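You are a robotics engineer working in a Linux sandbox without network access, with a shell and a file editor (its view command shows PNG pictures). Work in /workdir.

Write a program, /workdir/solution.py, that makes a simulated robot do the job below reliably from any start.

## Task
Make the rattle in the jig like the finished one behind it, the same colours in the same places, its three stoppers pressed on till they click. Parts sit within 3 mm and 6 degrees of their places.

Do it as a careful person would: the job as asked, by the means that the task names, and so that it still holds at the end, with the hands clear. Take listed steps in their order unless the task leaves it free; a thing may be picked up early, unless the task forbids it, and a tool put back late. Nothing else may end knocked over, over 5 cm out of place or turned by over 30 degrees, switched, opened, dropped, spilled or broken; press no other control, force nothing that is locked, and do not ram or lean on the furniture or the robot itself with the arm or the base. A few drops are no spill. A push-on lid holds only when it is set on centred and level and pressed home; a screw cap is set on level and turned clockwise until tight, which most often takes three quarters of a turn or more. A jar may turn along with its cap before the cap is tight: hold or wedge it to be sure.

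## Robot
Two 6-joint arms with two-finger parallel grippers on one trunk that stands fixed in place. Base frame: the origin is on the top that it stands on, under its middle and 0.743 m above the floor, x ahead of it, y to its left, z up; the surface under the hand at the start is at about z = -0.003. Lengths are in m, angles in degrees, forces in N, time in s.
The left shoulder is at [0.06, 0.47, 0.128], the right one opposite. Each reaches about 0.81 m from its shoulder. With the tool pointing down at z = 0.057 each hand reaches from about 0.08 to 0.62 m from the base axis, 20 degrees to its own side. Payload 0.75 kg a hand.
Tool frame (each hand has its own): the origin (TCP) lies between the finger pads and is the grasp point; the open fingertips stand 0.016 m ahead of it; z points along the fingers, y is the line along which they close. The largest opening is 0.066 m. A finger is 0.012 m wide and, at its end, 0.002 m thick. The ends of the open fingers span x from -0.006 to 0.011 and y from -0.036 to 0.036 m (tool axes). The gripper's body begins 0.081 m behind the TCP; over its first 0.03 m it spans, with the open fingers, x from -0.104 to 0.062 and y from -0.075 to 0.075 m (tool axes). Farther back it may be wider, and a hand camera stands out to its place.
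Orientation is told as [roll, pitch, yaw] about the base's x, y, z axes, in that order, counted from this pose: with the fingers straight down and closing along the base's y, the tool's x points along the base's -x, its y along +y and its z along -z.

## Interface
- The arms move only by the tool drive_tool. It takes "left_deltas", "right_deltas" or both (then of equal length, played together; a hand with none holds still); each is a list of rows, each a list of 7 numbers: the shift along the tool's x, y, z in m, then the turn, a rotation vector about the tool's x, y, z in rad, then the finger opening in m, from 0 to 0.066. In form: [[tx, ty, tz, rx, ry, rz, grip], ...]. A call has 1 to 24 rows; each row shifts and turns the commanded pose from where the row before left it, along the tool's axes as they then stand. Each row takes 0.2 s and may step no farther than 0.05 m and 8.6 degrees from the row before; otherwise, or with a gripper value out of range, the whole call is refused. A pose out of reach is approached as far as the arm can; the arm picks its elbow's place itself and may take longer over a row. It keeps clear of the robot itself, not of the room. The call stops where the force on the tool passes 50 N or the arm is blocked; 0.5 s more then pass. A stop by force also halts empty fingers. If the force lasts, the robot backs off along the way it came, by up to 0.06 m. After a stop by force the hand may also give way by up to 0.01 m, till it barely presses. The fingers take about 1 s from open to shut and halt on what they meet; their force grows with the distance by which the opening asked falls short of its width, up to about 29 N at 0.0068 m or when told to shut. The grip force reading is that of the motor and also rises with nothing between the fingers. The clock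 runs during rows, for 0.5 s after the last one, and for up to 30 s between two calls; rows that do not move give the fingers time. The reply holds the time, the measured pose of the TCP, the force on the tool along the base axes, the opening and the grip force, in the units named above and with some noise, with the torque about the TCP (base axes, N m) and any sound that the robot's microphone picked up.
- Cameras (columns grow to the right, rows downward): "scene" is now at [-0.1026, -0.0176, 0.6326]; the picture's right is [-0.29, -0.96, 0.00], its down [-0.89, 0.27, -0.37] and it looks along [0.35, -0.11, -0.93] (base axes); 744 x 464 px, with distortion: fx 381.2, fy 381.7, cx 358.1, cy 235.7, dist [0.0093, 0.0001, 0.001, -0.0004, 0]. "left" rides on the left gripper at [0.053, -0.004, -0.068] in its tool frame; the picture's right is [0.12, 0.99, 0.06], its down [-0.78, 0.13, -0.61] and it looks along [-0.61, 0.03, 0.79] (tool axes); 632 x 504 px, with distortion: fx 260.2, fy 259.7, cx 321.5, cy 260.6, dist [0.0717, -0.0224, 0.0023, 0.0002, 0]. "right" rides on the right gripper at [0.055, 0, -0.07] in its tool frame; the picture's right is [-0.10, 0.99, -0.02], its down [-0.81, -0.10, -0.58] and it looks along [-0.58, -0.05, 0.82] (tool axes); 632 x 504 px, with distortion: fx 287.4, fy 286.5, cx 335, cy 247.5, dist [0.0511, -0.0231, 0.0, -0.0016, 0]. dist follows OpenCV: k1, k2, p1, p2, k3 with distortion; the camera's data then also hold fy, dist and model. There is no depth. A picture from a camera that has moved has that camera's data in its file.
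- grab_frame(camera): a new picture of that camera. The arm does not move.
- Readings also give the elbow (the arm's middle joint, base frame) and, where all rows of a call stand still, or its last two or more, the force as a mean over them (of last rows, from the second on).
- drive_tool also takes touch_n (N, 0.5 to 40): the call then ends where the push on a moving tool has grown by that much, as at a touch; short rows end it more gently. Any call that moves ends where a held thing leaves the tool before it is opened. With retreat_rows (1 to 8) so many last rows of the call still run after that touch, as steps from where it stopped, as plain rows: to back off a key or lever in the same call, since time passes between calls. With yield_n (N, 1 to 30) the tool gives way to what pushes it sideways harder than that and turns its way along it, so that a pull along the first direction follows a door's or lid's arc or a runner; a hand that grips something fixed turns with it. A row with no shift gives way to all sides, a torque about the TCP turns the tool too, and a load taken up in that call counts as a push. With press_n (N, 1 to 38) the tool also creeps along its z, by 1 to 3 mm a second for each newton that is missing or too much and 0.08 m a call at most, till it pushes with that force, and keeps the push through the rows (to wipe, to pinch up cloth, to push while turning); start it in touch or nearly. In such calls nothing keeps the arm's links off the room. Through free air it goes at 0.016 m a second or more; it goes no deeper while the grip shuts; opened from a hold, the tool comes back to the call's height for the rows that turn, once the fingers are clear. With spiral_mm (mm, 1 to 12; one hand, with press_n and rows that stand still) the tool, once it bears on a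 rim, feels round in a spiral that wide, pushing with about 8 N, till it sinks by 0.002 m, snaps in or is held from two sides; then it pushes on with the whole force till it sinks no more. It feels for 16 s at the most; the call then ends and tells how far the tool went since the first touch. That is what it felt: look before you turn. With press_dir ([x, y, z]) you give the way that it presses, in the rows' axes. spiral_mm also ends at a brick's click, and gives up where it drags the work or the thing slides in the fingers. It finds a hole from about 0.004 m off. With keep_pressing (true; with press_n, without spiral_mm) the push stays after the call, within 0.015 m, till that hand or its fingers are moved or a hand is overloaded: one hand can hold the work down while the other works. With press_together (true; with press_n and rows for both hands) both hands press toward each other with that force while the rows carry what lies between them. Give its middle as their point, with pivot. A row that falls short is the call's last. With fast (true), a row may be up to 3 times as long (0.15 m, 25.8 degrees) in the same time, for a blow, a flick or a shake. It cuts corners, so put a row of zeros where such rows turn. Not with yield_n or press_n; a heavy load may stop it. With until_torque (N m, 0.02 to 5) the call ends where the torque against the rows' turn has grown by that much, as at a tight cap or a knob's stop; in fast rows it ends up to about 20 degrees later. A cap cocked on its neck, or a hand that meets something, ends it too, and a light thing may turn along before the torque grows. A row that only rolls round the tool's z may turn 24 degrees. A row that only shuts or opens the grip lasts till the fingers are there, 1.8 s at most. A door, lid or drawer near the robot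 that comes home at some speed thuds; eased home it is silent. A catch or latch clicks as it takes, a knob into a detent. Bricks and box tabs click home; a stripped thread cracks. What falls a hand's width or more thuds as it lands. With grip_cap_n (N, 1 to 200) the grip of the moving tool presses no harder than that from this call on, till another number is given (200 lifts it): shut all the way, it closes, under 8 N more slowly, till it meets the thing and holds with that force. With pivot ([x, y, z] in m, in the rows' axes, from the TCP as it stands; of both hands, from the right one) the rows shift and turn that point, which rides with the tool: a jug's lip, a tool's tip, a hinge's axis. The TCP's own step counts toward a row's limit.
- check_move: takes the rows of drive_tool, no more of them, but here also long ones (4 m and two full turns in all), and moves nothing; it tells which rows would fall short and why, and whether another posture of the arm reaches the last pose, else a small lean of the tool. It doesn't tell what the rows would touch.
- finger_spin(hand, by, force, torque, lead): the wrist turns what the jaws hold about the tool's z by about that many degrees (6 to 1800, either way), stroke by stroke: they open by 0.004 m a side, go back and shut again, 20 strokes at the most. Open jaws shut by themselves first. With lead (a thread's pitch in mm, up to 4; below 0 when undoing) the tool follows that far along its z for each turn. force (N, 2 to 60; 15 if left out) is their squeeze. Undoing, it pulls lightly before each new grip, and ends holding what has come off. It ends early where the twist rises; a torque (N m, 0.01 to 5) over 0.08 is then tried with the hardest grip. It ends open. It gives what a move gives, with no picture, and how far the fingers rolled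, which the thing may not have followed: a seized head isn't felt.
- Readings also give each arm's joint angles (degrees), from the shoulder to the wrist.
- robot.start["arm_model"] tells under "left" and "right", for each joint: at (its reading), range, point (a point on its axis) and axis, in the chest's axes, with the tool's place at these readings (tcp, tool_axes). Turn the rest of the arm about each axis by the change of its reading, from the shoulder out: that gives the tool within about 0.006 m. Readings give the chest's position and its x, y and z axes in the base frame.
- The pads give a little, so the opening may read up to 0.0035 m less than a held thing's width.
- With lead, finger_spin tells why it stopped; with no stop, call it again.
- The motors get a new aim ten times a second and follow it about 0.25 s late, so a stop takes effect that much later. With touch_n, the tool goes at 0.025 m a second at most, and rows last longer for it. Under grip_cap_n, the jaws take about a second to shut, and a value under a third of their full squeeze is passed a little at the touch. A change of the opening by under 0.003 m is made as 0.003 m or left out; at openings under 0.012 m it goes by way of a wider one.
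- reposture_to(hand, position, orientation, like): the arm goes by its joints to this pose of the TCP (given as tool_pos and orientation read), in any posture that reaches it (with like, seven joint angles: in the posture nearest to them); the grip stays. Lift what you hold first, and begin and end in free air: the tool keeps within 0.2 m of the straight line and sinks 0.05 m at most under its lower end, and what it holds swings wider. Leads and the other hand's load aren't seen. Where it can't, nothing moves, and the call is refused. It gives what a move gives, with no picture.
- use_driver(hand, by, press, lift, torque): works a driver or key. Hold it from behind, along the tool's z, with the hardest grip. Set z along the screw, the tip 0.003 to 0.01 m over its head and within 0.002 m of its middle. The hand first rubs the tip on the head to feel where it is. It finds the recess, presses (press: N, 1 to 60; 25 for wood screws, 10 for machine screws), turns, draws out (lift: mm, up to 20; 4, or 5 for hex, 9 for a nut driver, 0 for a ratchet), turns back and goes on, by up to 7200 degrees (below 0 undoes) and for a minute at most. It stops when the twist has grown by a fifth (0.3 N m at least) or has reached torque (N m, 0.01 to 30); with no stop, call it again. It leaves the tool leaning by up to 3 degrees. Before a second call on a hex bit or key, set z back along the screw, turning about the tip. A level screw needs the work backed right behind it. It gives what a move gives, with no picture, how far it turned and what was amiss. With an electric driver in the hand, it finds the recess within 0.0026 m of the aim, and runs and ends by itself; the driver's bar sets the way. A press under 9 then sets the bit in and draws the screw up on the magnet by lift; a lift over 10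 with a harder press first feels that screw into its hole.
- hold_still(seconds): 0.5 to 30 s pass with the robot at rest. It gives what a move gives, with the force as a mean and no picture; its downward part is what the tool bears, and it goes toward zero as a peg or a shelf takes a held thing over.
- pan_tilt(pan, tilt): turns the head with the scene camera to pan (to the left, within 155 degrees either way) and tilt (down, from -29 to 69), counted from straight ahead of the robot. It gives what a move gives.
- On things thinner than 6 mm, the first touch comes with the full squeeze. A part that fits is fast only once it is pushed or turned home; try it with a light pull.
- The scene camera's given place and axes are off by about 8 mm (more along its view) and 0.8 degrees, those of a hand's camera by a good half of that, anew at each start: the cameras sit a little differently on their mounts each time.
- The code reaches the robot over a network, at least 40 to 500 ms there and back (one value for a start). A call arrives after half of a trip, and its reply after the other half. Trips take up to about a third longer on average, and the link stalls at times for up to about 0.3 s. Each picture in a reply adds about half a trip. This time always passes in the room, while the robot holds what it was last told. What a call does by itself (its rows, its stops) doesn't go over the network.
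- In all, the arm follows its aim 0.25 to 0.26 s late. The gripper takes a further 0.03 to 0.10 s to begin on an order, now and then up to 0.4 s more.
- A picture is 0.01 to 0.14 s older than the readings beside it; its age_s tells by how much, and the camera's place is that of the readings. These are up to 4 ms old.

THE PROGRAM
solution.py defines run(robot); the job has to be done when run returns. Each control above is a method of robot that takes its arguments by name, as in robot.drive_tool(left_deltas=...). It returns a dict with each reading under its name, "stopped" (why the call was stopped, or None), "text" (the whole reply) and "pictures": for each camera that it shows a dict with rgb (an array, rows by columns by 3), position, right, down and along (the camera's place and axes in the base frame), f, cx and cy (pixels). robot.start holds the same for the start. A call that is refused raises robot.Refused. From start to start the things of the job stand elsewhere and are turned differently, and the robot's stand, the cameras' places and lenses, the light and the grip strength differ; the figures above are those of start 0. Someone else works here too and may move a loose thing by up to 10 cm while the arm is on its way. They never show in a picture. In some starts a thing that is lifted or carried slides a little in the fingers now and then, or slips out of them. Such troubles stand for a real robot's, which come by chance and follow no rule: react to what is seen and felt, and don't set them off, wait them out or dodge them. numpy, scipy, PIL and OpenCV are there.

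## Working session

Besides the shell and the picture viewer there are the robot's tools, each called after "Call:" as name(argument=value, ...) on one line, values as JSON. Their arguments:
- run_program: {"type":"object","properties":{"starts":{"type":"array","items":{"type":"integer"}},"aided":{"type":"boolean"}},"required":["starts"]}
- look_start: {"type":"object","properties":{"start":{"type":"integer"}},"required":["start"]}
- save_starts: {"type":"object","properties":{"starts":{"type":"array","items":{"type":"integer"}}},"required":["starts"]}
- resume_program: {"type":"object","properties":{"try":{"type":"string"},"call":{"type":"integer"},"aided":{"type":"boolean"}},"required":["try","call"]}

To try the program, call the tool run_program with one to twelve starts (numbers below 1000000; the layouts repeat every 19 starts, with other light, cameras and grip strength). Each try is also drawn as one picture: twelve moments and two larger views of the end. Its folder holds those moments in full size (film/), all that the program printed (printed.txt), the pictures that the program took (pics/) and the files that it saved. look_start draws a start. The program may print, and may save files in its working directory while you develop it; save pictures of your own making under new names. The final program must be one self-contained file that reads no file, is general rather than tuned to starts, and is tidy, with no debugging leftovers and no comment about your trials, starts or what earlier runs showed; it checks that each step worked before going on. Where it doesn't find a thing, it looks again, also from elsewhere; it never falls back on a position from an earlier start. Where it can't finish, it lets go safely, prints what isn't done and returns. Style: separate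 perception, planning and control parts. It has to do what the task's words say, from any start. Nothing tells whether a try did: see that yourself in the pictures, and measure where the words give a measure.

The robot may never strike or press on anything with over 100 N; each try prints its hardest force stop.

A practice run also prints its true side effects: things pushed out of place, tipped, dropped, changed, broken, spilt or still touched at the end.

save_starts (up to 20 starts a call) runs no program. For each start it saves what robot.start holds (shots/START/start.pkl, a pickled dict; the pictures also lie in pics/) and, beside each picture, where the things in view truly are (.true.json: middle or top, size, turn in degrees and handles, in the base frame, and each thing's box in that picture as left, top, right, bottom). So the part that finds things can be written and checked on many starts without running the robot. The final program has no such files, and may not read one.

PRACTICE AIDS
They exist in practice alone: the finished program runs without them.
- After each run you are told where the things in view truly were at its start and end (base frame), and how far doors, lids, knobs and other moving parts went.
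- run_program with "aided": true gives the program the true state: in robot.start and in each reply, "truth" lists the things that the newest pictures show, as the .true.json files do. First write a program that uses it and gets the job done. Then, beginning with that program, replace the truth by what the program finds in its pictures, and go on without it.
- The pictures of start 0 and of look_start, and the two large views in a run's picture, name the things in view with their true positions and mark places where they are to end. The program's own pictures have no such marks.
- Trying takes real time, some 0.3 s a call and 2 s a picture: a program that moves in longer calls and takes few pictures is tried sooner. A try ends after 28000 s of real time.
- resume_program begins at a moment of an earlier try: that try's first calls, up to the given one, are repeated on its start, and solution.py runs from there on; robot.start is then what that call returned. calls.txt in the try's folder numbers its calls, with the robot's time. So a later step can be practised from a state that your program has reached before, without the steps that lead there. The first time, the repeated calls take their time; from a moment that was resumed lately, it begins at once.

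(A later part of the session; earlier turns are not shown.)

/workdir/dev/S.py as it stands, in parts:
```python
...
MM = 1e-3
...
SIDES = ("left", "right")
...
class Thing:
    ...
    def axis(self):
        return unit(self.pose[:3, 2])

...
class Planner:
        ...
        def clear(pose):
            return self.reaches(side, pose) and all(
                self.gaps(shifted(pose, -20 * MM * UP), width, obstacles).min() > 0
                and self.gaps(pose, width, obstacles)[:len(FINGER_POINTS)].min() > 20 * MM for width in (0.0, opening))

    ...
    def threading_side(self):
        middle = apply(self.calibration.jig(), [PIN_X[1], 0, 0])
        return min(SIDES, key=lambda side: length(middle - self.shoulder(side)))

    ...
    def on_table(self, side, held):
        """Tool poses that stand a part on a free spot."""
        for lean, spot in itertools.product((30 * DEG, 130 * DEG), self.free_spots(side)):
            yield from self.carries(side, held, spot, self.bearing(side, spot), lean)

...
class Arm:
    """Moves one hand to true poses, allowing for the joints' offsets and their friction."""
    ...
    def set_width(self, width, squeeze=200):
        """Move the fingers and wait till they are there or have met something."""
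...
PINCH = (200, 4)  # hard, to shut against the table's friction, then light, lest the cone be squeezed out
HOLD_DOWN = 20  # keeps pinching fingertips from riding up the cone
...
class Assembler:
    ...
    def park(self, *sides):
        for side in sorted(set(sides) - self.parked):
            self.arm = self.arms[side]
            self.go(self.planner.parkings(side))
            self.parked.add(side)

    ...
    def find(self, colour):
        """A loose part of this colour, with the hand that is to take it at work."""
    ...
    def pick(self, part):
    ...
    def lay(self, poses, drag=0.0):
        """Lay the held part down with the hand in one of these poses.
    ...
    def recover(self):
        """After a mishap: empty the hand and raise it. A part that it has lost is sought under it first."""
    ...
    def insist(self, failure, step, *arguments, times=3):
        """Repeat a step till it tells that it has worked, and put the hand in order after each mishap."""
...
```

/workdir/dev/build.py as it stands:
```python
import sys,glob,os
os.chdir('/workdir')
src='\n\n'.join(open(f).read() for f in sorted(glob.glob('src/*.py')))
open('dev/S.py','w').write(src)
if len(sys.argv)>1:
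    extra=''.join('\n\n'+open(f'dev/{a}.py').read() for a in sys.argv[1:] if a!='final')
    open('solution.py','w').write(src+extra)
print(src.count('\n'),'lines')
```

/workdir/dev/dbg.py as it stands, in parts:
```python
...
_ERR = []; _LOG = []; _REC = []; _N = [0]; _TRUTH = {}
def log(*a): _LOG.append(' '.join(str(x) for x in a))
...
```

```bash
cd /workdir && cat > dev/exp8.py <<'EOF'
# experiment: narrower fingers before the pinch
_V = ['a']
_gl = Arm.glide
def _glide(self, goal, step=8 * MM):
    if step == 2 * MM and _V[0] != 'a': self.set_width(self.width - 8 * MM); self.closed = False
    return _gl(self, goal, step)
Arm.glide = _glide
def _assemble(self):
    global PINCH, HOLD_DOWN
    self.insist("jig", self.find_jig_and_stand)
    for side in sorted(SIDES, key=lambda side: side != self.planner.threading_side()):
        self.insist("cal", self.calibrate, side)
    self.insist("survey", self.survey)
    rng = np.random.default_rng(int(self.robot.start["pictures"]["scene"]["rgb"].sum()) % 99991)
    def first():
        self.pick(self.find("green")); self.lay(self.planner.on_table(self.arm.side, self.held)); return True
    self.insist("first", first, times=6)
    for v in "abc" * 10:
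        stage = 0; _V[0] = v; PINCH = (24, 3) if v == 'c' else (200, 4)
        self.setbacks = int(rng.integers(5)); self.tried = []; self.passed = None
        part = self.find("green"); arm = self.arm
        if part.axis[2] < 0.95: return
        try:
            self.pick(part); stage = 1
            self.park(arm.side); stage = 2
            self.lay(self.planner.on_table(arm.side, self.held)); why = 'ok'
        except Mishap as e:
            why = 'force' if 'force' in str(e) else 'left' if 'left the' in str(e) else 'other'
            for _ in range(3):
                try: self.recover(); break
                except Mishap: pass
        log('TRIAL', v, stage, why, _N[0]); _ERR.clear()
Assembler.assemble = _assemble
Assembler.set_down = lambda self: self.lay(self.planner.on_table(self.arm.side, self.held))
EOF
python3 dev/build.py dbg exp8
```

```text
1922 lines
```

Call:
run_program(starts=[40,49,83,238])

```text
start 40: the program ran to its end; ended at 1352 s after 859 calls; force stops 2, the hardest at 50 N; side effects: none; picture: runs/045_start40/film.png
truly, at the start (base frame, m): red bottle top middle [0.362, 0.239, 0.021], turned -72.0 degrees; white bead middle [0.187, -0.338, 0.017], turned 72.0 degrees; yellow bottle top middle [0.302, 0.231, 0.021], turned -74.0 degrees; green bottle top middle [0.368, 0.178, 0.021], turned 108.0 degrees; black bead middle [0.304, -0.263, 0.005], turned -81.0 degrees; red bottle top middle [0.305, 0.173, 0.021], turned 109.0 degrees; yellow bottle top middle [0.373, 0.119, 0.021], turned -72.0 degrees; blue bead middle [0.435, -0.51, 0.005], turned -96.0 degrees; green bottle top middle [0.314, 0.113, 0.021], turned -90.0 degrees; stopper middle [0.243, -0.368, 0.017], turned -177.0 degrees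; stopper middle [0.252, -0.429, 0.017], turned -34.0 degrees; stopper middle [0.261, -0.463, 0.017], turned -52.0 degrees; bottle top board middle [0.337, 0.175, 0.01], turned -84.0 degrees; rattle stick middle [0.325, -0.102, 0.033], turned -93.0 degrees; finished rattle middle [0.555, -0.113, 0.106], turned -93.0 degrees; bead board middle [0.243, -0.413, 0.006], turned -88.0 degrees
truly, at the end (base frame, m): red bottle top middle [0.362, 0.239, 0.021], turned -72.0 degrees; white bead middle [0.187, -0.338, 0.017], turned 72.0 degrees; yellow bottle top middle [0.302, 0.231, 0.021], turned -74.0 degrees; green bottle top middle [0.368, 0.178, 0.021], turned 108.0 degrees; black bead middle [0.304, -0.263, 0.005], turned -81.0 degrees; red bottle top middle [0.306, 0.173, 0.021], turned 109.0 degrees; yellow bottle top middle [0.373, 0.119, 0.021], turned -72.0 degrees; blue bead middle [0.435, -0.51, 0.005], turned -96.0 degrees; green bottle top middle [0.184, -0.12, 0.001], turned -38.0 degrees; stopper middle [0.243, -0.368, 0.017], turned -177.0 degrees; stopper middle [0.252, -0.429, 0.017], turned -34.0 degrees; stopper middle [0.261, -0.463, 0.017], turned -52.0 degrees; bead board middle [0.243, -0.413, 0.006], turned -88.0 degrees; bottle top board middle [0.337, 0.175, 0.01], turned -84.0 degrees; rattle stick middle [0.325, -0.102, 0.033], turned -93.0 degrees
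calls 859 cpu 83 filled [0, 0, 0]

start 49: the program ran to its end; ended at 1577 s after 873 calls; force stops 4, the hardest at 50 N; side effects: none; picture: runs/045_start49/film.png
truly, at the start (base frame, m): red bottle top middle [0.295, 0.179, 0.024], turned 97.0 degrees; white bead middle [0.298, -0.288, 0.02], turned 87.0 degrees; yellow bottle top middle [0.287, 0.304, 0.024], turned 110.0 degrees; green bottle top middle [0.352, 0.31, 0.024], turned -84.0 degrees; black bead middle [0.365, -0.046, 0.007], turned 116.0 degrees; red bottle top middle [0.364, 0.184, 0.024], turned -77.0 degrees; yellow bottle top middle [0.29, 0.241, 0.024], turned -79.0 degrees; blue bead middle [0.329, -0.064, 0.007], turned -40.0 degrees; green bottle top middle [0.356, 0.248, 0.024], turned -108.0 degrees; stopper middle [0.33, -0.307, 0.02], turned 40.0 degrees; stopper middle [0.38, -0.305, 0.02], turned -153.0 degrees; stopper middle [0.315, -0.487, 0.007], turned 109.0 degrees; finished rattle middle [0.479, -0.053, 0.108], turned -85.0 degrees; rattle stick middle [0.249, -0.072, 0.037], turned -85.0 degrees; bottle top board middle [0.324, 0.244, 0.012], turned -85.0 degrees; bead board middle [0.346, -0.346, 0.008], turned -46.0 degrees
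truly, at the end (base frame, m): red bottle top middle [0.295, 0.179, 0.024], turned 97.0 degrees; white bead middle [0.298, -0.288, 0.02], turned 87.0 degrees; yellow bottle top middle [0.287, 0.304, 0.024], turned 110.0 degrees; green bottle top middle [0.351, 0.31, 0.024], turned -84.0 degrees; black bead middle [0.365, -0.046, 0.007], turned 116.0 degrees; red bottle top middle [0.364, 0.185, 0.024], turned -77.0 degrees; yellow bottle top middle [0.29, 0.241, 0.024], turned -79.0 degrees; blue bead middle [0.329, -0.064, 0.007], turned -40.0 degrees; green bottle top middle [0.007, -0.18, 0.003], turned 135.0 degrees; stopper middle [0.33, -0.307, 0.02], turned 40.0 degrees; stopper middle [0.38, -0.305, 0.02], turned -153.0 degrees; stopper middle [0.315, -0.487, 0.007], turned 109.0 degrees; bead board middle [0.346, -0.346, 0.008], turned -46.0 degrees; bottle top board middle [0.324, 0.245, 0.012], turned -85.0 degrees; rattle stick middle [0.249, -0.072, 0.037], turned -85.0 degrees
calls 873 cpu 91 filled [0, 0, 0]

start 83: the program ran to its end; ended at 240 s after 126 calls; force stops 0; side effects: none; picture: runs/045_start83/film.png
truly, at the start (base frame, m): red bottle top middle [0.112, 0.239, 0.024], turned -113.0 degrees; white bead middle [0.35, -0.125, 0.006], turned -59.0 degrees; yellow bottle top middle [0.156, 0.364, 0.024], turned -113.0 degrees; green bottle top middle [0.135, 0.301, 0.024], turned 58.0 degrees; black bead middle [0.217, -0.254, 0.006], turned 167.0 degrees; red bottle top middle [0.221, 0.341, 0.024], turned 66.0 degrees; yellow bottle top middle [0.199, 0.276, 0.024], turned 85.0 degrees; blue bead middle [0.393, -0.095, 0.006], turned -44.0 degrees; green bottle top middle [0.178, 0.215, 0.024],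 turned 71.0 degrees; stopper middle [0.384, -0.193, 0.019], turned -33.0 degrees; stopper middle [0.446, -0.312, 0.019], turned 91.0 degrees; stopper middle [0.363, -0.436, 0.006], turned 112.0 degrees; bead board middle [0.385, -0.287, 0.007], turned -63.0 degrees; bottle top board middle [0.167, 0.289, 0.011], turned -109.0 degrees
truly, at the end (base frame, m): 
calls 126 cpu 22 filled [0, 0, 0]

start 238: the program ran to its end; ended at 1543 s after 977 calls; force stops 0; side effects: none; picture: runs/045_start238/film.png
truly, at the start (base frame, m): red bottle top middle [0.212, -0.282, 0.023], turned 112.0 degrees; white bead middle [0.318, 0.336, 0.018], turned -141.0 degrees; yellow bottle top middle [0.187, -0.227, 0.023], turned -75.0 degrees; green bottle top middle [0.292, -0.311, 0.023], turned -52.0 degrees; black bead middle [0.241, 0.243, 0.007], turned -146.0 degrees; red bottle top middle [0.269, -0.256, 0.023], turned 108.0 degrees; yellow bottle top middle [0.246, -0.201, 0.023], turned 122.0 degrees; blue bead middle [0.285, 0.159, 0.007], turned -105.0 degrees; green bottle top middle [0.235, -0.336, 0.023], turned 104.0 degrees; stopper middle [0.315, 0.298, 0.018], turned -57.0 degrees; stopper middle [0.345, 0.316, 0.018], turned 77.0 degrees; stopper middle [0.359, 0.449, 0.007], turned -51.0 degrees; rattle stick middle [0.342, 0.027, 0.034], turned 91.0 degrees; finished rattle middle [0.112, 0.024, 0.108], turned 91.0 degrees; bottle top board middle [0.241, -0.269, 0.011], turned 114.0 degrees; bead board middle [0.366, 0.345, 0.008], turned 82.0 degrees
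truly, at the end (base frame, m): red bottle top middle [0.212, -0.282, 0.023], turned 112.0 degrees; white bead middle [0.318, 0.336, 0.018], turned -141.0 degrees; yellow bottle top middle [0.187, -0.227, 0.023], turned -75.0 degrees; green bottle top middle [0.292, -0.311, 0.023], turned -52.0 degrees; black bead middle [0.241, 0.243, 0.007], turned -146.0 degrees; red bottle top middle [0.269, -0.256, 0.023], turned 108.0 degrees; yellow bottle top middle [0.246, -0.202, 0.023], turned 122.0 degrees; blue bead middle [0.285, 0.159, 0.007], turned -105.0 degrees; green bottle top middle [0.467, 0.183, 0.002], turned 145.0 degrees; stopper middle [0.315, 0.298, 0.018], turned -57.0 degrees; stopper middle [0.345, 0.316, 0.018], turned 77.0 degrees; stopper middle [0.359, 0.449, 0.007], turned -51.0 degrees; bead board middle [0.366, 0.345, 0.008], turned 82.0 degrees; bottle top board middle [0.24, -0.269, 0.011], turned 114.0 degrees
calls 977 cpu 72 filled [0, 0, 0]
```

```bash
cd /workdir; grep -h TRIAL runs/045_*/log.txt; ls runs | tail -8; wc -l src/*
```

```text
TRIAL a 2 ok 98
TRIAL b 2 ok 131
TRIAL c 2 ok 160
TRIAL a 2 ok 196
TRIAL b 2 ok 224
TRIAL c 2 ok 251
TRIAL a 0 left 276
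TRIAL b 2 ok 311
TRIAL c 2 ok 345
TRIAL a 2 ok 370
TRIAL b 2 ok 396
TRIAL c 2 ok 425
TRIAL a 2 ok 452
TRIAL b 2 ok 489
TRIAL c 2 ok 525
TRIAL a 2 ok 555
TRIAL b 2 ok 584
TRIAL c 2 ok 612
TRIAL a 2 ok 641
TRIAL b 2 ok 668
TRIAL c 2 ok 701
TRIAL a 2 ok 730
TRIAL b 2 ok 760
TRIAL c 2 ok 789
TRIAL a 2 ok 821
TRIAL b 2 ok 847
TRIAL c 2 ok 884
TRIAL a 2 ok 909
TRIAL b 2 ok 940
TRIAL c 2 ok 976
TRIAL a 2 ok 95
TRIAL b 0 other 115
TRIAL c 2 ok 142
TRIAL a 2 ok 166
TRIAL b 2 ok 193
TRIAL c 2 ok 223
TRIAL a 2 ok 248
TRIAL b 2 ok 274
TRIAL c 2 ok 300
TRIAL a 2 ok 326
TRIAL b 2 ok 351
TRIAL c 2 ok 382
TRIAL a 2 ok 407
TRIAL b 2 ok 435
TRIAL c 2 ok 466
TRIAL a 2 ok 495
TRIAL b 2 ok 520
TRIAL c 2 ok 545
TRIAL a 2 ok 578
TRIAL b 2 ok 603
TRIAL c 2 ok 633
TRIAL a 2 ok 661
TRIAL b 0 force 678
TRIAL c 2 ok 705
TRIAL a 2 ok 728
TRIAL b 0 force 749
TRIAL c 2 ok 775
TRIAL a 2 ok 801
TRIAL b 2 ok 829
TRIAL c 2 ok 858
TRIAL a 2 ok 94
TRIAL b 2 ok 123
TRIAL c 2 ok 156
TRIAL a 2 ok 183
TRIAL b 2 ok 209
TRIAL c 2 ok 235
TRIAL a 0 force 252
TRIAL b 2 ok 279
TRIAL c 2 ok 306
TRIAL a 0 force 325
TRIAL b 2 ok 352
TRIAL c 2 ok 378
TRIAL a 2 ok 402
TRIAL b 2 ok 433
TRIAL c 2 ok 460
TRIAL a 2 ok 488
TRIAL b 2 ok 521
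TRIAL c 2 ok 552
TRIAL a 0 force 572
TRIAL b 2 ok 605
TRIAL c 2 ok 631
TRIAL a 2 ok 661
TRIAL b 0 force 680
TRIAL c 0 left 708
TRIAL a 2 ok 734
TRIAL b 2 ok 759
TRIAL c 2 ok 785
TRIAL a 2 ok 809
TRIAL b 2 ok 838
TRIAL c 2 ok 871
TRIAL a 0 left 80
TRIAL b 1 left 109
043_start81
043_start82
043_start83
044_start83
045_start238
045_start40
045_start49
045_start83
  142 src/10_geometry.py
  112 src/20_things.py
  184 src/30_views.py
  247 src/32_jig.py
  212 src/34_parts.py
  163 src/36_bench.py
  243 src/40_planning.py
  156 src/50_control.py
  447 src/60_job.py
 1906 total
```

```bash
cd /workdir; ls dev; cat dev/exp8.py 2>/dev/null; cat src/50_control.py
```

```text
S.py
S_old.py
ba0.py
ba1.py
ba_007_start14.pkl
ba_007_start19.pkl
ba_007_start3.pkl
ba_007_start4.pkl
bad.py
base.py
bm.py
build.py
bx.pkl
bx.py
cols.pkl
cr.py
dbg.py
ed.py
er.py
err1.py
exp1.py
exp2.py
exp3.py
exp4.py
exp5.py
exp6.py
exp7.py
exp8.py
faults.py
fing.py
fits.py
fr.py
hard.pkl
jb.py
jf.py
jf2.py
layouts.pkl
ld.py
lg.py
ly.py
m0.png
m1.png
m2.png
m3.png
m4.png
mont.py
ms.py
mv.py
p2.py
pics.py
pk.py
plot.py
pr.py
pr2.py
rec.py
res.py
rp.py
st.py
sunst.pkl
t1.py
t10.py
t11.py
t12.py
t13.py
t14.py
t15.py
t16.py
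t17.py
t18.py
t19.py
t2.py
t20.py
t21.py
t22.py
t23.py
t24.py
t25.py
t26.py
t27.py
t28.py
t29.py
t3.py
t30.py
t31.py
t32.py
t33.py
t4.py
t40.py
t41.py
t42.py
t43.py
t44.py
t45.py
t5.py
t6.py
t7.py
t70.py
t71.py
t72.py
t73.py
t74.py
t75.py
t76.py
t77.py
t78.py
t79.py
t8.py
t80.py
t81.py
t82.py
t9.py
th.py
th2.py
unused.py
v.png
vis.py
why.py
# experiment: narrower fingers before the pinch
_V = ['a']
_gl = Arm.glide
def _glide(self, goal, step=8 * MM):
    if step == 2 * MM and _V[0] != 'a': self.set_width(self.width - 8 * MM); self.closed = False
    return _gl(self, goal, step)
Arm.glide = _glide
def _assemble(self):
    global PINCH, HOLD_DOWN
    self.insist("jig", self.find_jig_and_stand)
    for side in sorted(SIDES, key=lambda side: side != self.planner.threading_side()):
        self.insist("cal", self.calibrate, side)
    self.insist("survey", self.survey)
    rng = np.random.default_rng(int(self.robot.start["pictures"]["scene"]["rgb"].sum()) % 99991)
    def first():
        self.pick(self.find("green")); self.lay(self.planner.on_table(self.arm.side, self.held)); return True
    self.insist("first", first, times=6)
    for v in "abc" * 10:
        stage = 0; _V[0] = v; PINCH = (24, 3) if v == 'c' else (200, 4)
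        self.setbacks = int(rng.integers(5)); self.tried = []; self.passed = None
        part = self.find("green"); arm = self.arm
        if part.axis[2] < 0.95: return
        try:
            self.pick(part); stage = 1
            self.park(arm.side); stage = 2
            self.lay(self.planner.on_table(arm.side, self.held)); why = 'ok'
        except Mishap as e:
            why = 'force' if 'force' in str(e) else 'left' if 'left the' in str(e) else 'other'
            for _ in range(3):
                try: self.recover(); break
                except Mishap: pass
        log('TRIAL', v, stage, why, _N[0]); _ERR.clear()
Assembler.assemble = _assemble
Assembler.set_down = lambda self: self.lay(self.planner.on_table(self.arm.side, self.held))
# ======================================================================================
# Control
# ======================================================================================


class Mishap(Exception):
    """A step did not work out; it may be tried again."""


class NoWay(Mishap):
    """The arm cannot get to a place."""


def read_pose(reply, side):
    rotation = Rotation.from_euler("xyz", reply[f"{side}_orientation"], degrees=True).as_matrix()
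    return frame(rotation @ FINGERS_DOWN, reply[f"{side}_tool_pos"])


class Arm:
    """Moves one hand to true poses, allowing for the joints' offsets and their friction."""

    PLAY = np.radians([0.12, 0.27, 0.32, 0.1, 0.14, 0.1])  # how far a moving joint trails its command
    PLAY_BY_REACH = np.radians([0, 1.55, 0, 0, 0, 0])
    STIFFNESS = np.array([100, 290, 250, 80, 50, 10])  # N m per radian
    HIGH_ENOUGH = 0.22

    def __init__(self, robot, side, calibration):
        self.robot, self.side, self.calibration = robot, side, calibration
        self.kinematics = calibration.kinematics[side]
        self.reply = robot.start
        self.command = read_pose(self.reply, side)
        self.width = min(self.opening, MAX_OPENING)
        self.lag = np.zeros(6)
        self.closed = self.clicked = False

    @property
    def opening(self):
        return self.reply[f"{self.side}_opening"]

    @property
    def gripping(self):
        return self.opening > self.width + 2 * MM

    @property
    def push(self):
        return self.reply[f"{self.side}_ft_force"][2]

    @property
    def joints(self):
        return self.kinematics.inverse(read_pose(self.reply, self.side))

    @property
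    def pose(self):
        return self.kinematics.forward(self.joints + self.calibration.offsets(self.side))

    def anchor(self):
        """Make the present pose the commanded one, so that it is known where the rows count from."""
        position, orientation, joints = (self.reply[f"{self.side}_{name}"]
                                         for name in ("tool_pos", "orientation", "joint angles"))
        with contextlib.suppress(self.robot.Refused):
            reply = self.robot.reposture_to(hand=self.side, position=position, orientation=orientation, like=joints)
            self.command, self.lag, self.reply = read_pose(self.reply, self.side), np.zeros(6), reply

    def drive(self, commands, **options):
        """Send commanded poses as rows, cut into steps that the robot accepts."""
        poses = [self.command]
        for command in commands:
            step = invert(poses[-1]) @ command
            count = int(max(length(step[:3, 3]) / 0.048, length(turn_vector(step[:3, :3])) / (8.4 * DEG))) + 1
            poses += [blend(poses[-1], command, (k + 1) / count) for k in range(count)]
        steps = [invert(before) @ after for before, after in zip(poses, poses[1:])]
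        rows = [np.r_[step[:3, 3], turn_vector(step[:3, :3]), self.width].tolist() for step in steps]
        self.command = poses[-1]
        for first in range(0, len(rows), 24):
            self.reply = self.robot.drive_tool(**{f"{self.side}_deltas": rows[first:first + 24]}, **options)
            self.clicked |= any(sound in str(self.reply.get("heard")) for sound in ("snap", "click"))
            trouble = self.reply["stopped"] or next((key for key in self.reply if "out of reach" in key), None)
            if trouble:
                self.command, self.lag = read_pose(self.reply, self.side), np.zeros(6)
                raise (Mishap if self.reply["stopped"] else NoWay)(trouble)

    def follow(self, path):
        """Pass through true poses; each joint's command leads it by its play."""
        joints = self.joints
        bias = np.clip(wrap(self.kinematics.inverse(self.command) - joints - self.lag), -4 * DEG, 4 * DEG)
        commands = []
        for pose in path:
            target = self.kinematics.inverse(pose) - self.calibration.offsets(self.side)
            play = self.PLAY + self.PLAY_BY_REACH * length((pose[:3, 3] - self.kinematics.shoulder)[:2])
            self.lag = np.clip(self.lag + 8 * (target - joints), -play, play)
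            commands.append(self.kinematics.forward(self.kinematics.confined(target + bias + self.lag)))
            joints = target
        self.drive(commands)

    def glide(self, goal, step=8 * MM):
        """Go straight to a pose in steps of the given length."""
        start = self.pose
        count = int(length((goal - start)[:3, 3]) / step) + 1
        self.follow([blend(start, goal, (k + 1) / count) for k in range(count)])

    def settle(self, goal, sideways=0.8 * MM, upward=1.0 * MM):
        """Correct the pose till the fingertips are where the goal has them; the wrist does the last bit."""
        for _ in range(8):
            pose = self.pose
            miss = apply(goal, PAD) - apply(pose, PAD)
            if miss[2] < 0 and self.push > 15:
                break
            if abs(miss[2]) > upward or length(miss[:2]) > max(3 * MM, sideways):
                self.follow([goal])
            elif length(miss[:2]) > sideways:
                wrist = apply(pose, -self.kinematics.links[2] * UP)
                lever = apply(pose, PAD) - wrist
                self.follow([frame(turn_between(lever, lever + miss * [1, 1, 0]), wrist) @ shifted(pose, -wrist)])
            else:
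                break

    def set_width(self, width, squeeze=200):
        """Move the fingers and wait till they are there or have met something."""
        self.closed = width <= self.width if self.closed else width < self.width
        self.width = float(np.clip(width, 0, MAX_OPENING))
        for _ in range(6):
            before = self.opening
            self.drive([self.command] * 3, grip_cap_n=squeeze)
            if min(abs(self.opening - before), abs(self.opening - self.width)) < 1 * MM:
                break

    def raised(self, height):
        return shifted(self.pose, UP * np.clip(self.HIGH_ENOUGH - self.pose[2, 3], 0, height))

    def rise(self, height=0.03):
        self.glide(self.raised(height))

    @contextlib.contextmanager
    def pressing(self, hardest):
        """Push straight down, ever harder, till there is a click or the push is so hard; ease off afterwards.

        Each joint is wound up by the torque that the push asks of it, so that the fingertips do not drag.
        """
        start, joints = self.kinematics.inverse(self.command), self.kinematics.inverse(self.pose)
        levers = np.array([(apply(self.pose, TIP) - apply(self.kinematics.forward(joints + step), TIP))[2] / 1e-5
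                           for step in 1e-5 * np.eye(6)])
        for force in np.arange(4, 64, 4):
            if self.clicked or self.push > hardest:
                break
            self.drive([self.kinematics.forward(start + force * levers / self.STIFFNESS)])
        try:
            yield
        finally:
            self.drive([blend(self.command, self.kinematics.forward(start), share) for share in (0.25, 0.5, 0.75, 1)])

    def look(self):
        """A new view of the hand's camera, with the fingers hidden."""
        view = View(self.side, self.robot.grab_frame(camera=self.side)["pictures"][self.side])
        view.opening = self.opening
        self.calibration.place(view)
        return view.without(finger_bodies(view))
```

```bash
cd /workdir; cat src/60_job.py
```

```text
# ======================================================================================
# The job
# ======================================================================================

SQUEEZES = {CAP: (6, 12), BEAD: (20,), STOPPER: (20,)}  # newtons, in stages
LIGHT_GRIP = 3
PINCH = (200, 4)  # hard, to shut against the table's friction, then light, lest the cone be squeezed out
HOLD_DOWN = 20  # keeps pinching fingertips from riding up the cone
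HARDEST_PUSH = 43


class GiveUp(Exception):
    """The job cannot be finished."""


class Assembler:
    def __init__(self, robot):
        start = robot.start
        kinematics = {side: Kinematics(start["arm_model"][side], start["chest position"]) for side in SIDES}
        brackets = {side: invert(read_pose(start, side)) @ View(side, start["pictures"][side]).nominal
                    for side in SIDES}
        self.robot = robot
        self.calibration = Calibration(kinematics, brackets)
        self.bench = Bench(self.calibration)
        self.planner = Planner(self.bench)
        self.arms = {side: Arm(robot, side, self.calibration) for side in SIDES}
        self.parked = set()
        self.arm = self.arms["right"]
        self.held = None  # the part in the working hand, in the tool's frame
        self.passed = None  # a part that has just been laid on the handle
        self.unchecked = False  # whether a part has been at a pin since that pin was last looked at
        self.setbacks = 0
        self.tried = []  # the places at which the hands have reached for the present part
        self.pattern = None

    @property
    def variation(self):
        """An angle that changes with each setback, so that a step is not tried the same way again."""
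        return (0, 35, -35, 70, -70)[self.setbacks % 5] * DEG

    @property
    def standard(self):
        """How much of the jig's outline a first fit must meet; less after a setback, for the light may be poor."""
        return 0.6 - 0.05 * self.setbacks

    # ---- moving about

    def go(self, poses, width=None):
        """Take the working arm to one of the first of these poses to which there is a clear path."""
        arm = self.arm
        width = arm.width if width is None else width
        for pose in itertools.compress(poses, (rank < 4 or rank % 7 == 0 for rank in range(60))):
            path = self.planner.route(arm.side, arm.pose, pose, max(width, arm.opening))
            if path is not None:
                self.parked.discard(arm.side)
                arm.width = min(width, MAX_OPENING)
                arm.follow(path)
                return pose
        raise NoWay(f"the {arm.side} arm has no clear way")

    def park(self, *sides):
        for side in sorted(set(sides) - self.parked):
            self.arm = self.arms[side]
            self.go(self.planner.parkings(side))
            self.parked.add(side)

    def work_with(self, side):
        self.park(*set(SIDES) - {side})
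        self.arm = self.arms[side]
        return self.arm

    def hand_view(self, point, yaw, height, behind, aside=0.0):
        """A view of a point by the working hand, or None if the hand cannot get there."""
        try:
            self.go(self.planner.viewpoints(self.arm.side, point, yaw, height, behind, aside), MAX_OPENING)
        except NoWay:
            return None
        return self.arm.look()

    def head_view(self, pan=0.0, tilt=60.0):
        self.robot.pan_tilt(pan=pan, tilt=tilt)
        view = View("scene", self.robot.grab_frame(camera="scene")["pictures"]["scene"])
        self.calibration.place(view)
        return view

    # ---- getting ready

    def find_jig_and_stand(self):
        for side, arm in self.arms.items():
            arm.anchor()
            raised = arm.raised(0.02)
            drawn_in = self.planner.drawn_in(side, self.planner.bearing(side, raised[:3, 3]))
            arm.follow(self.planner.swing(side, raised, drawn_in, 0)[1:])
        for pan, tilt in HEAD_POSES:
            view = self.head_view(pan, tilt)
            if self.calibration.find_jig(view, self.standard) and self.bench.find_stand(view):
                return True
        self.setbacks += 1
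        return False

    def calibrate(self, side):
        """Show a hand's camera the jig from several sides."""
        self.work_with(side)
        calibration = self.calibration
        near, far = (0.09, 0.0) if side == self.planner.threading_side() else (-0.09, -0.03)
        views, fitted, before = [], 0, (calibration.state, calibration.covariance)
        for x, swerve, height in ((near, 0, 0.22), (far, 60, 0.18), (near, 120, 0.18),
                                  (near, -60, 0.18), (far, -100, 0.18), (far, 30, 0.25),
                                  (near, -30, 0.25), (near, 90, 0.2), (far, 0, 0.18)):
            point = apply(calibration.jig(), [x, 0, PADDLE_TOP])
            yaw = self.planner.bearing(side, point) + swerve * DEG + self.variation
            view = self.hand_view(point, yaw, height, height / 4)
            if view is not None:
                views.append(view)
                fitted += calibration.track_jig(view, self.standard, first=fitted == 0) is not None
            if fitted >= 5:
                break
        if fitted >= 4 and calibration.learn_from_fingers(views):
            return True
        calibration.state, calibration.covariance = before
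        self.setbacks += 1
        return False

    def read_pattern(self):
        """Read the finished rattle's colours till two views agree."""
        self.work_with(self.planner.threading_side())
        readings = []
        for swerve, behind in ((0, 0.18), (12, 0.18), (-12, 0.18), (0, 0.22), (25, 0.22), (-25, 0.22), (0, 0.26)):
            stand = self.bench.stand
            point = apply(stand @ ON_STAND, [PIN_X[1], 0, SEATS[1]])
            view = self.hand_view(point, heading(stand[:, 1]) + swerve * DEG, 0.55 * behind, behind)
            self.pattern = self.bench.read_pattern(view) if view and self.bench.find_stand(view) else None
            if self.pattern and self.pattern in readings:
                return True
            readings.append(self.pattern)
        return False

    def survey(self, pan=0.0, tilt=60.0):
        """Look over the whole table with the head camera; tells whether parts may lie on it."""
        self.park(*SIDES)
        view = self.head_view(pan, tilt)
        self.calibration.learn_from_jig(view)
        self.bench.find_boards(view)
        self.bench.spot_parts(view)
        return bool(self.bench.parts)

    # ---- finding a part

    def inspect(self, point, height=0.135):
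        """Look at a place from two sides; gives the parts that are seen there."""
        self.work_with(self.planner.side_for(point))
        yaw = self.planner.bearing(self.arm.side, point) + self.variation
        views = [self.hand_view(point, yaw, height, height / 5, aside) for aside in (-0.03, 0.03)]
        return self.bench.examine(views, point) if all(views) else []

    def follow_leads(self, colour):
        """Visit the places where the map has a part of this colour; gives the first that is there, or None."""
        def promise(part):
            return part.score - sum(length(part.centre - place) < 0.015 for place in self.tried)

        for _ in range(8):
            leads = [part for part in self.bench.parts if part.colour == colour]
            if not leads:
                break
            lead = max(leads, key=promise)
            for part in sorted(self.inspect(lead.centre), key=lambda part: length(part.centre - lead.centre)):
                if (part.colour == colour and length(part.centre - lead.centre) < 0.03
                        and self.planner.side_for(part.centre, self.arm.side) == self.arm.side):
                    return part
            lead.score -= 0.4
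            self.bench.parts = [part for part in self.bench.parts if part is not lead] + [lead] * int(lead.score > 3)
            self.setbacks += 1
        return None

    def find(self, colour):
        """A loose part of this colour, with the hand that is to take it at work."""
        if self.passed is not None:
            part, self.passed = self.passed, None
            self.work_with(self.planner.threading_side())
            return part
        searches = [functools.partial(self.survey, *angles) for angles in HEAD_POSES]
        searches += [functools.partial(self.inspect, point, 0.18) for point in self.planner.sweep(SHAPES[colour])]
        for search in searches:
            part = self.follow_leads(colour)
            if part is not None:
                part.score = JUST_HANDLED
                self.tried.append(part.centre)
                return part
            self.bench.missing = colour
            search()
        raise GiveUp(f"no {colour} {SHAPES[colour].name} was found")

    # ---- handling a part

    def sight(self, part, search):
        """The part as the working hand sees it now."""
        view = self.arm.look()
        if self.planner.on_rest(part.centre):
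            self.calibration.learn_from_jig(view.without([part.points], 10))
        part = refit(view, part, np.radians([2, 2, 8]), 1.2 * MM, search)
        if part is None:
            raise Mishap("the part is no longer where it was")
        return part

    def approach(self, part):
        """Bring the open fingers over a part; gives the grasp that they are set for."""
        for rough in (False, True):
            for grasp in self.planner.grasps(self.arm.side, part, facing(self.arm.pose) + self.variation, rough)[:16:2]:
                try:
                    self.go([backed_off(grasp.pose, 22 * MM)], grasp.opening)
                    return grasp
                except NoWay:
                    continue
        raise Mishap("there is no room for the fingers")

    def straddle(self, part, grasp):
        """Lower the open fingers around a part, evenly on both sides; gives the part as last seen."""
        arm, planner = self.arm, self.planner

        def pose_for(seen):
            return shifted(grasp.pose, planner.grip_point(seen) - planner.grip_point(part))

        near = self.sight(part, 8 * MM)
        arm.settle(backed_off(pose_for(near), 15 * MM), 1 * MM, 3 * MM)
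        if grasp.pinch:
            arm.settle(backed_off(pose_for(near), 4 * MM), 1 * MM, 2 * MM)
            arm.glide(shifted(pose_for(near), -UP * 2 * MM), 2 * MM)
            return self.sight(near, 4 * MM)
        arm.glide(pose_for(near), 4 * MM)
        for _ in range(4):
            near = self.sight(near, 4 * MM)
            miss = apply(invert(arm.pose) @ pose_for(near), PAD) - PAD
            if (abs(miss) < np.array([1.5, 0.7 if part.shape is CAP else 1.2, 1.5]) * MM).all():
                break
            arm.settle(pose_for(near), 0.7 * MM, 1.3 * MM)
        return near

    def close_on(self, part, squeezes, tolerance):
        arm, width = self.arm, 2 * part.radius
        for squeeze in squeezes:
            arm.set_width(width - 7 * MM, squeeze)
            if arm.opening > width + tolerance:  # the fingertips may be dragging on the table
                arm.set_width(width - 7 * MM)
                arm.set_width(width - 7 * MM, squeeze)
            if abs(arm.opening - width) > tolerance:
                raise Mishap("the fingers have not closed squarely on the part")

    def pick(self, part):
        arm = self.arm
        grasp = self.approach(part)
        near = self.straddle(part, grasp)
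        with arm.pressing(HOLD_DOWN) if grasp.pinch else contextlib.nullcontext():
            self.close_on(part, PINCH if grasp.pinch else SQUEEZES[part.shape], (5 if grasp.rough else 2.7) * MM)
        held = near.seen_in(invert(arm.pose))
        held.pose[1, 3] = 0
        if held.shape is BEAD and held.axis[2] > 0:
            held.pose = held.pose @ frame(turn(y=np.pi))
        self.held = held
        self.bench.parts.remove(part)
        arm.rise()
        self.check_held()

    def check_held(self):
        """See how the held part sits in the fingers; gives the view with that part hidden."""
        view = self.arm.look()
        part = refit(view, self.held.seen_in(view.tool), 4 * DEG, 0.7 * MM, 6 * MM)
        if part is None or not self.arm.gripping:
            raise Mishap("the part does not sit in the fingers")
        self.held = part.seen_in(invert(view.tool))
        return view.without([part.points])

    def let_go(self):
        self.arm.set_width(2 * self.held.radius + 12 * MM)
        self.held = None
        self.arm.rise(0.025)

    def lay(self, poses, drag=0.0):
        """Lay the held part down with the hand in one of these poses.

        With a drag, the hand comes down on a slant, from so far ahead to so far behind. A bottle top
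        that is lightly held on its edge then catches on the table and swings top side up.
        """
        arm, held = self.arm, self.held
        low = shifted(self.go(shifted(pose, UP * 0.02) for pose in poses), -UP * 0.02)
        ahead = drag * unit(held.seen_in(low).axis * [1, 1, 0])
        arm.settle(shifted(low, ahead + UP * (8 * MM + drag / 3)), 1.5 * MM + drag / 8, 3 * MM)
        if drag:
            arm.set_width(arm.width, LIGHT_GRIP)
        arm.glide(shifted(low, -ahead), 4 * MM)
        arm.settle(shifted(low, -ahead), 2.5 * MM + drag / 4, 1.5 * MM)
        dropped = shifted(arm.pose @ held.pose, UP * (low - arm.pose)[2, 3])
        self.bench.parts.append(Thing(held.colour, dropped, JUST_HANDLED, np.eye(3) * (3 * MM) ** 2))
        self.let_go()

    def set_down(self):
        """Leave the held part upright for the threading hand: a bottle top on the handle, else on the table."""
        planner, side, held, rest = self.planner, self.arm.side, self.held, self.bench.rest
        taken = any(part.score > SEEN_TWICE and planner.on_rest(part.centre) for part in self.bench.parts)
        if held.shape is CAP and held.axis[2] < -np.cos(40 * DEG) and not taken:
            along = rest[:3, 0] * np.sign(rest[:3, 0] @ (rest[:3, 3] - planner.shoulder(side)))
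            with contextlib.suppress(NoWay):
                self.lay(planner.carries(side, held, rest[:3, 3], heading(along), 20 * DEG))
                self.passed = self.bench.parts[-1]
        elif held.shape is CAP and held.axis[2] > 0.3:
            self.lay(planner.on_edge(side, held), DRAG)
        if self.held is not None:
            self.lay(planner.on_table(side, held))

    def recover(self):
        """After a mishap: empty the hand and raise it. A part that it has lost is sought under it first."""
        arm, held = self.arm, self.held
        if held is not None and arm.gripping:
            arm.rise()
            self.set_down()
            return
        self.held = None
        under_hand = [*apply(arm.pose, PAD)[:2], self.calibration.table + 10 * MM]
        arm.set_width(arm.width + 18 * MM * arm.closed)
        arm.rise()
        if held is not None:
            self.survey()
            self.bench.missing = held.colour
            self.bench.parts.append(Thing(held.colour, frame(origin=under_hand), JUST_HANDLED))

    # ---- at the jig

    def find_stick(self, view):
        stick = self.calibration.track_jig(view)
        if stick is None:
            raise Mishap("the jig is not in view")
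        return stick

    def aim(self, pin):
        """The tool's pose in which the mouth of the held part's hole meets the pin's tip, by a new view."""
        tip = apply(self.find_stick(self.check_held()), [PIN_X[pin], 0, PIN_TOP])
        mouth = self.held.centre + self.held.axis * self.held.half * (1 if self.held.shape is CAP else -1)
        return frame(self.arm.pose[:3, :3], tip) @ frame(origin=-mouth)

    def thread(self, pin):
        """Bring the held part over a pin and down on it."""
        arm, jig = self.arm, self.calibration.jig()
        point = apply(jig, [PIN_X[pin], 8 * MM, PIN_TOP]) + UP * 0.018
        self.go(self.planner.carries(arm.side, self.held, point, heading(jig[:, 1]), 4 * DEG))
        goal = self.aim(pin)
        arm.clicked, self.unchecked = False, True
        for _ in range(4):
            arm.glide(shifted(goal, UP * 11 * MM))
            arm.settle(shifted(goal, UP * 3 * MM), 1.5 * MM, 1.5 * MM)
            goal = self.aim(pin)
            arm.settle(shifted(goal, UP * 3 * MM), 0.6 * MM, 2 * MM)
            arm.glide(shifted(goal, -UP * 10 * MM), 2 * MM)
            goal = goal if arm.clicked else self.aim(pin)
            miss = (goal - arm.pose)[:3, 3]
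            if arm.clicked or (miss[2] > 4.5 * MM and length(miss[:2]) < 4.5 * MM):
                self.let_go()
                return
            arm.rise(max(miss[2], 0) + 3 * MM)
        raise Mishap("the part does not go on the pin")

    def seated(self, colour, pin, needed):
        """Whether a part of this colour shows so much of its outline in the next place on a pin."""
        arm = self.work_with(self.planner.threading_side())
        jig, place = self.calibration.jig(), seat(pin, self.calibration.filled[pin])
        point = (jig @ place)[:3, 3]
        others = (self.hand_view(point, heading(jig[:, 1]) + swerve, 0.13, 0.04) for swerve in (0.4, -0.4))
        for view in filter(None, itertools.chain([arm.look()], others)):
            stick = self.calibration.track_jig(view) if length(view.pose[:3, 3] - point) < 0.22 else None
            if stick is not None:
                expected = Thing(colour, stick @ place)
                part = refit(view, expected, 3 * DEG, [0.7 * MM, 0.7 * MM, 4 * MM], 5 * MM, needed)
                if (part and length(part.centre - expected.centre) < 5 * MM
                        and not (part.shape is BEAD and mere_ring(view, part))):
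                    return True
        return False

    def mount(self, colour, pin):
        """Take a part one stage on, to the threading hand or onto the pin; tells whether it is seated."""
        doubtful = self.unchecked
        if not doubtful:
            self.pick(self.find(colour))
            if self.arm.side != self.planner.threading_side() or self.held.axis[2] > -np.cos(26 * DEG):
                self.set_down()
                return False
            self.thread(pin)
        seated, self.unchecked = self.seated(colour, pin, 0.7 if doubtful else 0.35), False
        self.calibration.filled[pin] += seated
        return seated

    def press_home(self, pin):
        """Press the stopper on a pin with both fingertips; tells whether it has clicked."""
        arm = self.arm
        if not arm.clicked:
            arm.set_width(4.5 * MM)
            top = apply(self.find_stick(arm.look()) @ seat(pin, 3), UP * (STOPPER.half + 1.5 * MM))
            poses = [hand_pose(top, facing(arm.pose), own=TIP), frame(arm.pose[:3, :3], top) @ frame(origin=-TIP)]
            pose = poses[0] if self.planner.reaches(arm.side, poses[0], 0.03) else poses[1]
            arm.settle(shifted(pose, UP * 4 * MM), 0.8 * MM, 2 * MM)
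            arm.glide(shifted(pose, -UP * 3 * MM), 2 * MM)
            with arm.pressing(HARDEST_PUSH):
                pass
            arm.rise(0.02)
        return arm.clicked

    # ---- the whole job

    def insist(self, failure, step, *arguments, times=3):
        """Repeat a step till it tells that it has worked, and put the hand in order after each mishap."""
        self.setbacks, self.tried, upset = 0, [], False
        for _ in range(times):
            try:
                if upset:
                    self.recover()
                upset = False
                if step(*arguments):
                    return
            except Mishap:
                self.setbacks, upset = self.setbacks + 1, True
        raise GiveUp(failure)

    def assemble(self):
        self.insist("the jig and the finished rattle were not found", self.find_jig_and_stand)
        for side in sorted(SIDES, key=lambda side: side != self.planner.threading_side()):
            self.insist(f"the {side} hand's camera could not be calibrated", self.calibrate, side)
        self.insist("the finished rattle's colours could not be read", self.read_pattern)
        self.insist("the table could not be looked over", self.survey)
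        for layer, pin in itertools.product(range(4), range(3)):
            colour, self.bench.missing = self.pattern[pin][layer], None
            failure = f"the {colour} {LAYERS[layer].name} did not get onto pin {pin + 1}"
            self.insist(failure, self.mount, colour, pin, times=20)
            if LAYERS[layer] is STOPPER:
                self.insist(f"the stopper on pin {pin + 1} did not click", self.press_home, pin, times=6)

    def withdraw(self):
        """Leave both hands empty and clear of the work."""
        if self.held is not None or self.arm.closed:
            self.recover()
        self.park(*SIDES)
        return True


def run(robot):
    job = Assembler(robot)
    for stage in (job.assemble, functools.partial(job.insist, "the hands could not be drawn back", job.withdraw)):
        try:
            stage()
        except (GiveUp, robot.Refused) as failure:
            print(f"Not done: {failure}. The three pins hold {job.calibration.filled} of their 4 parts each.")
```

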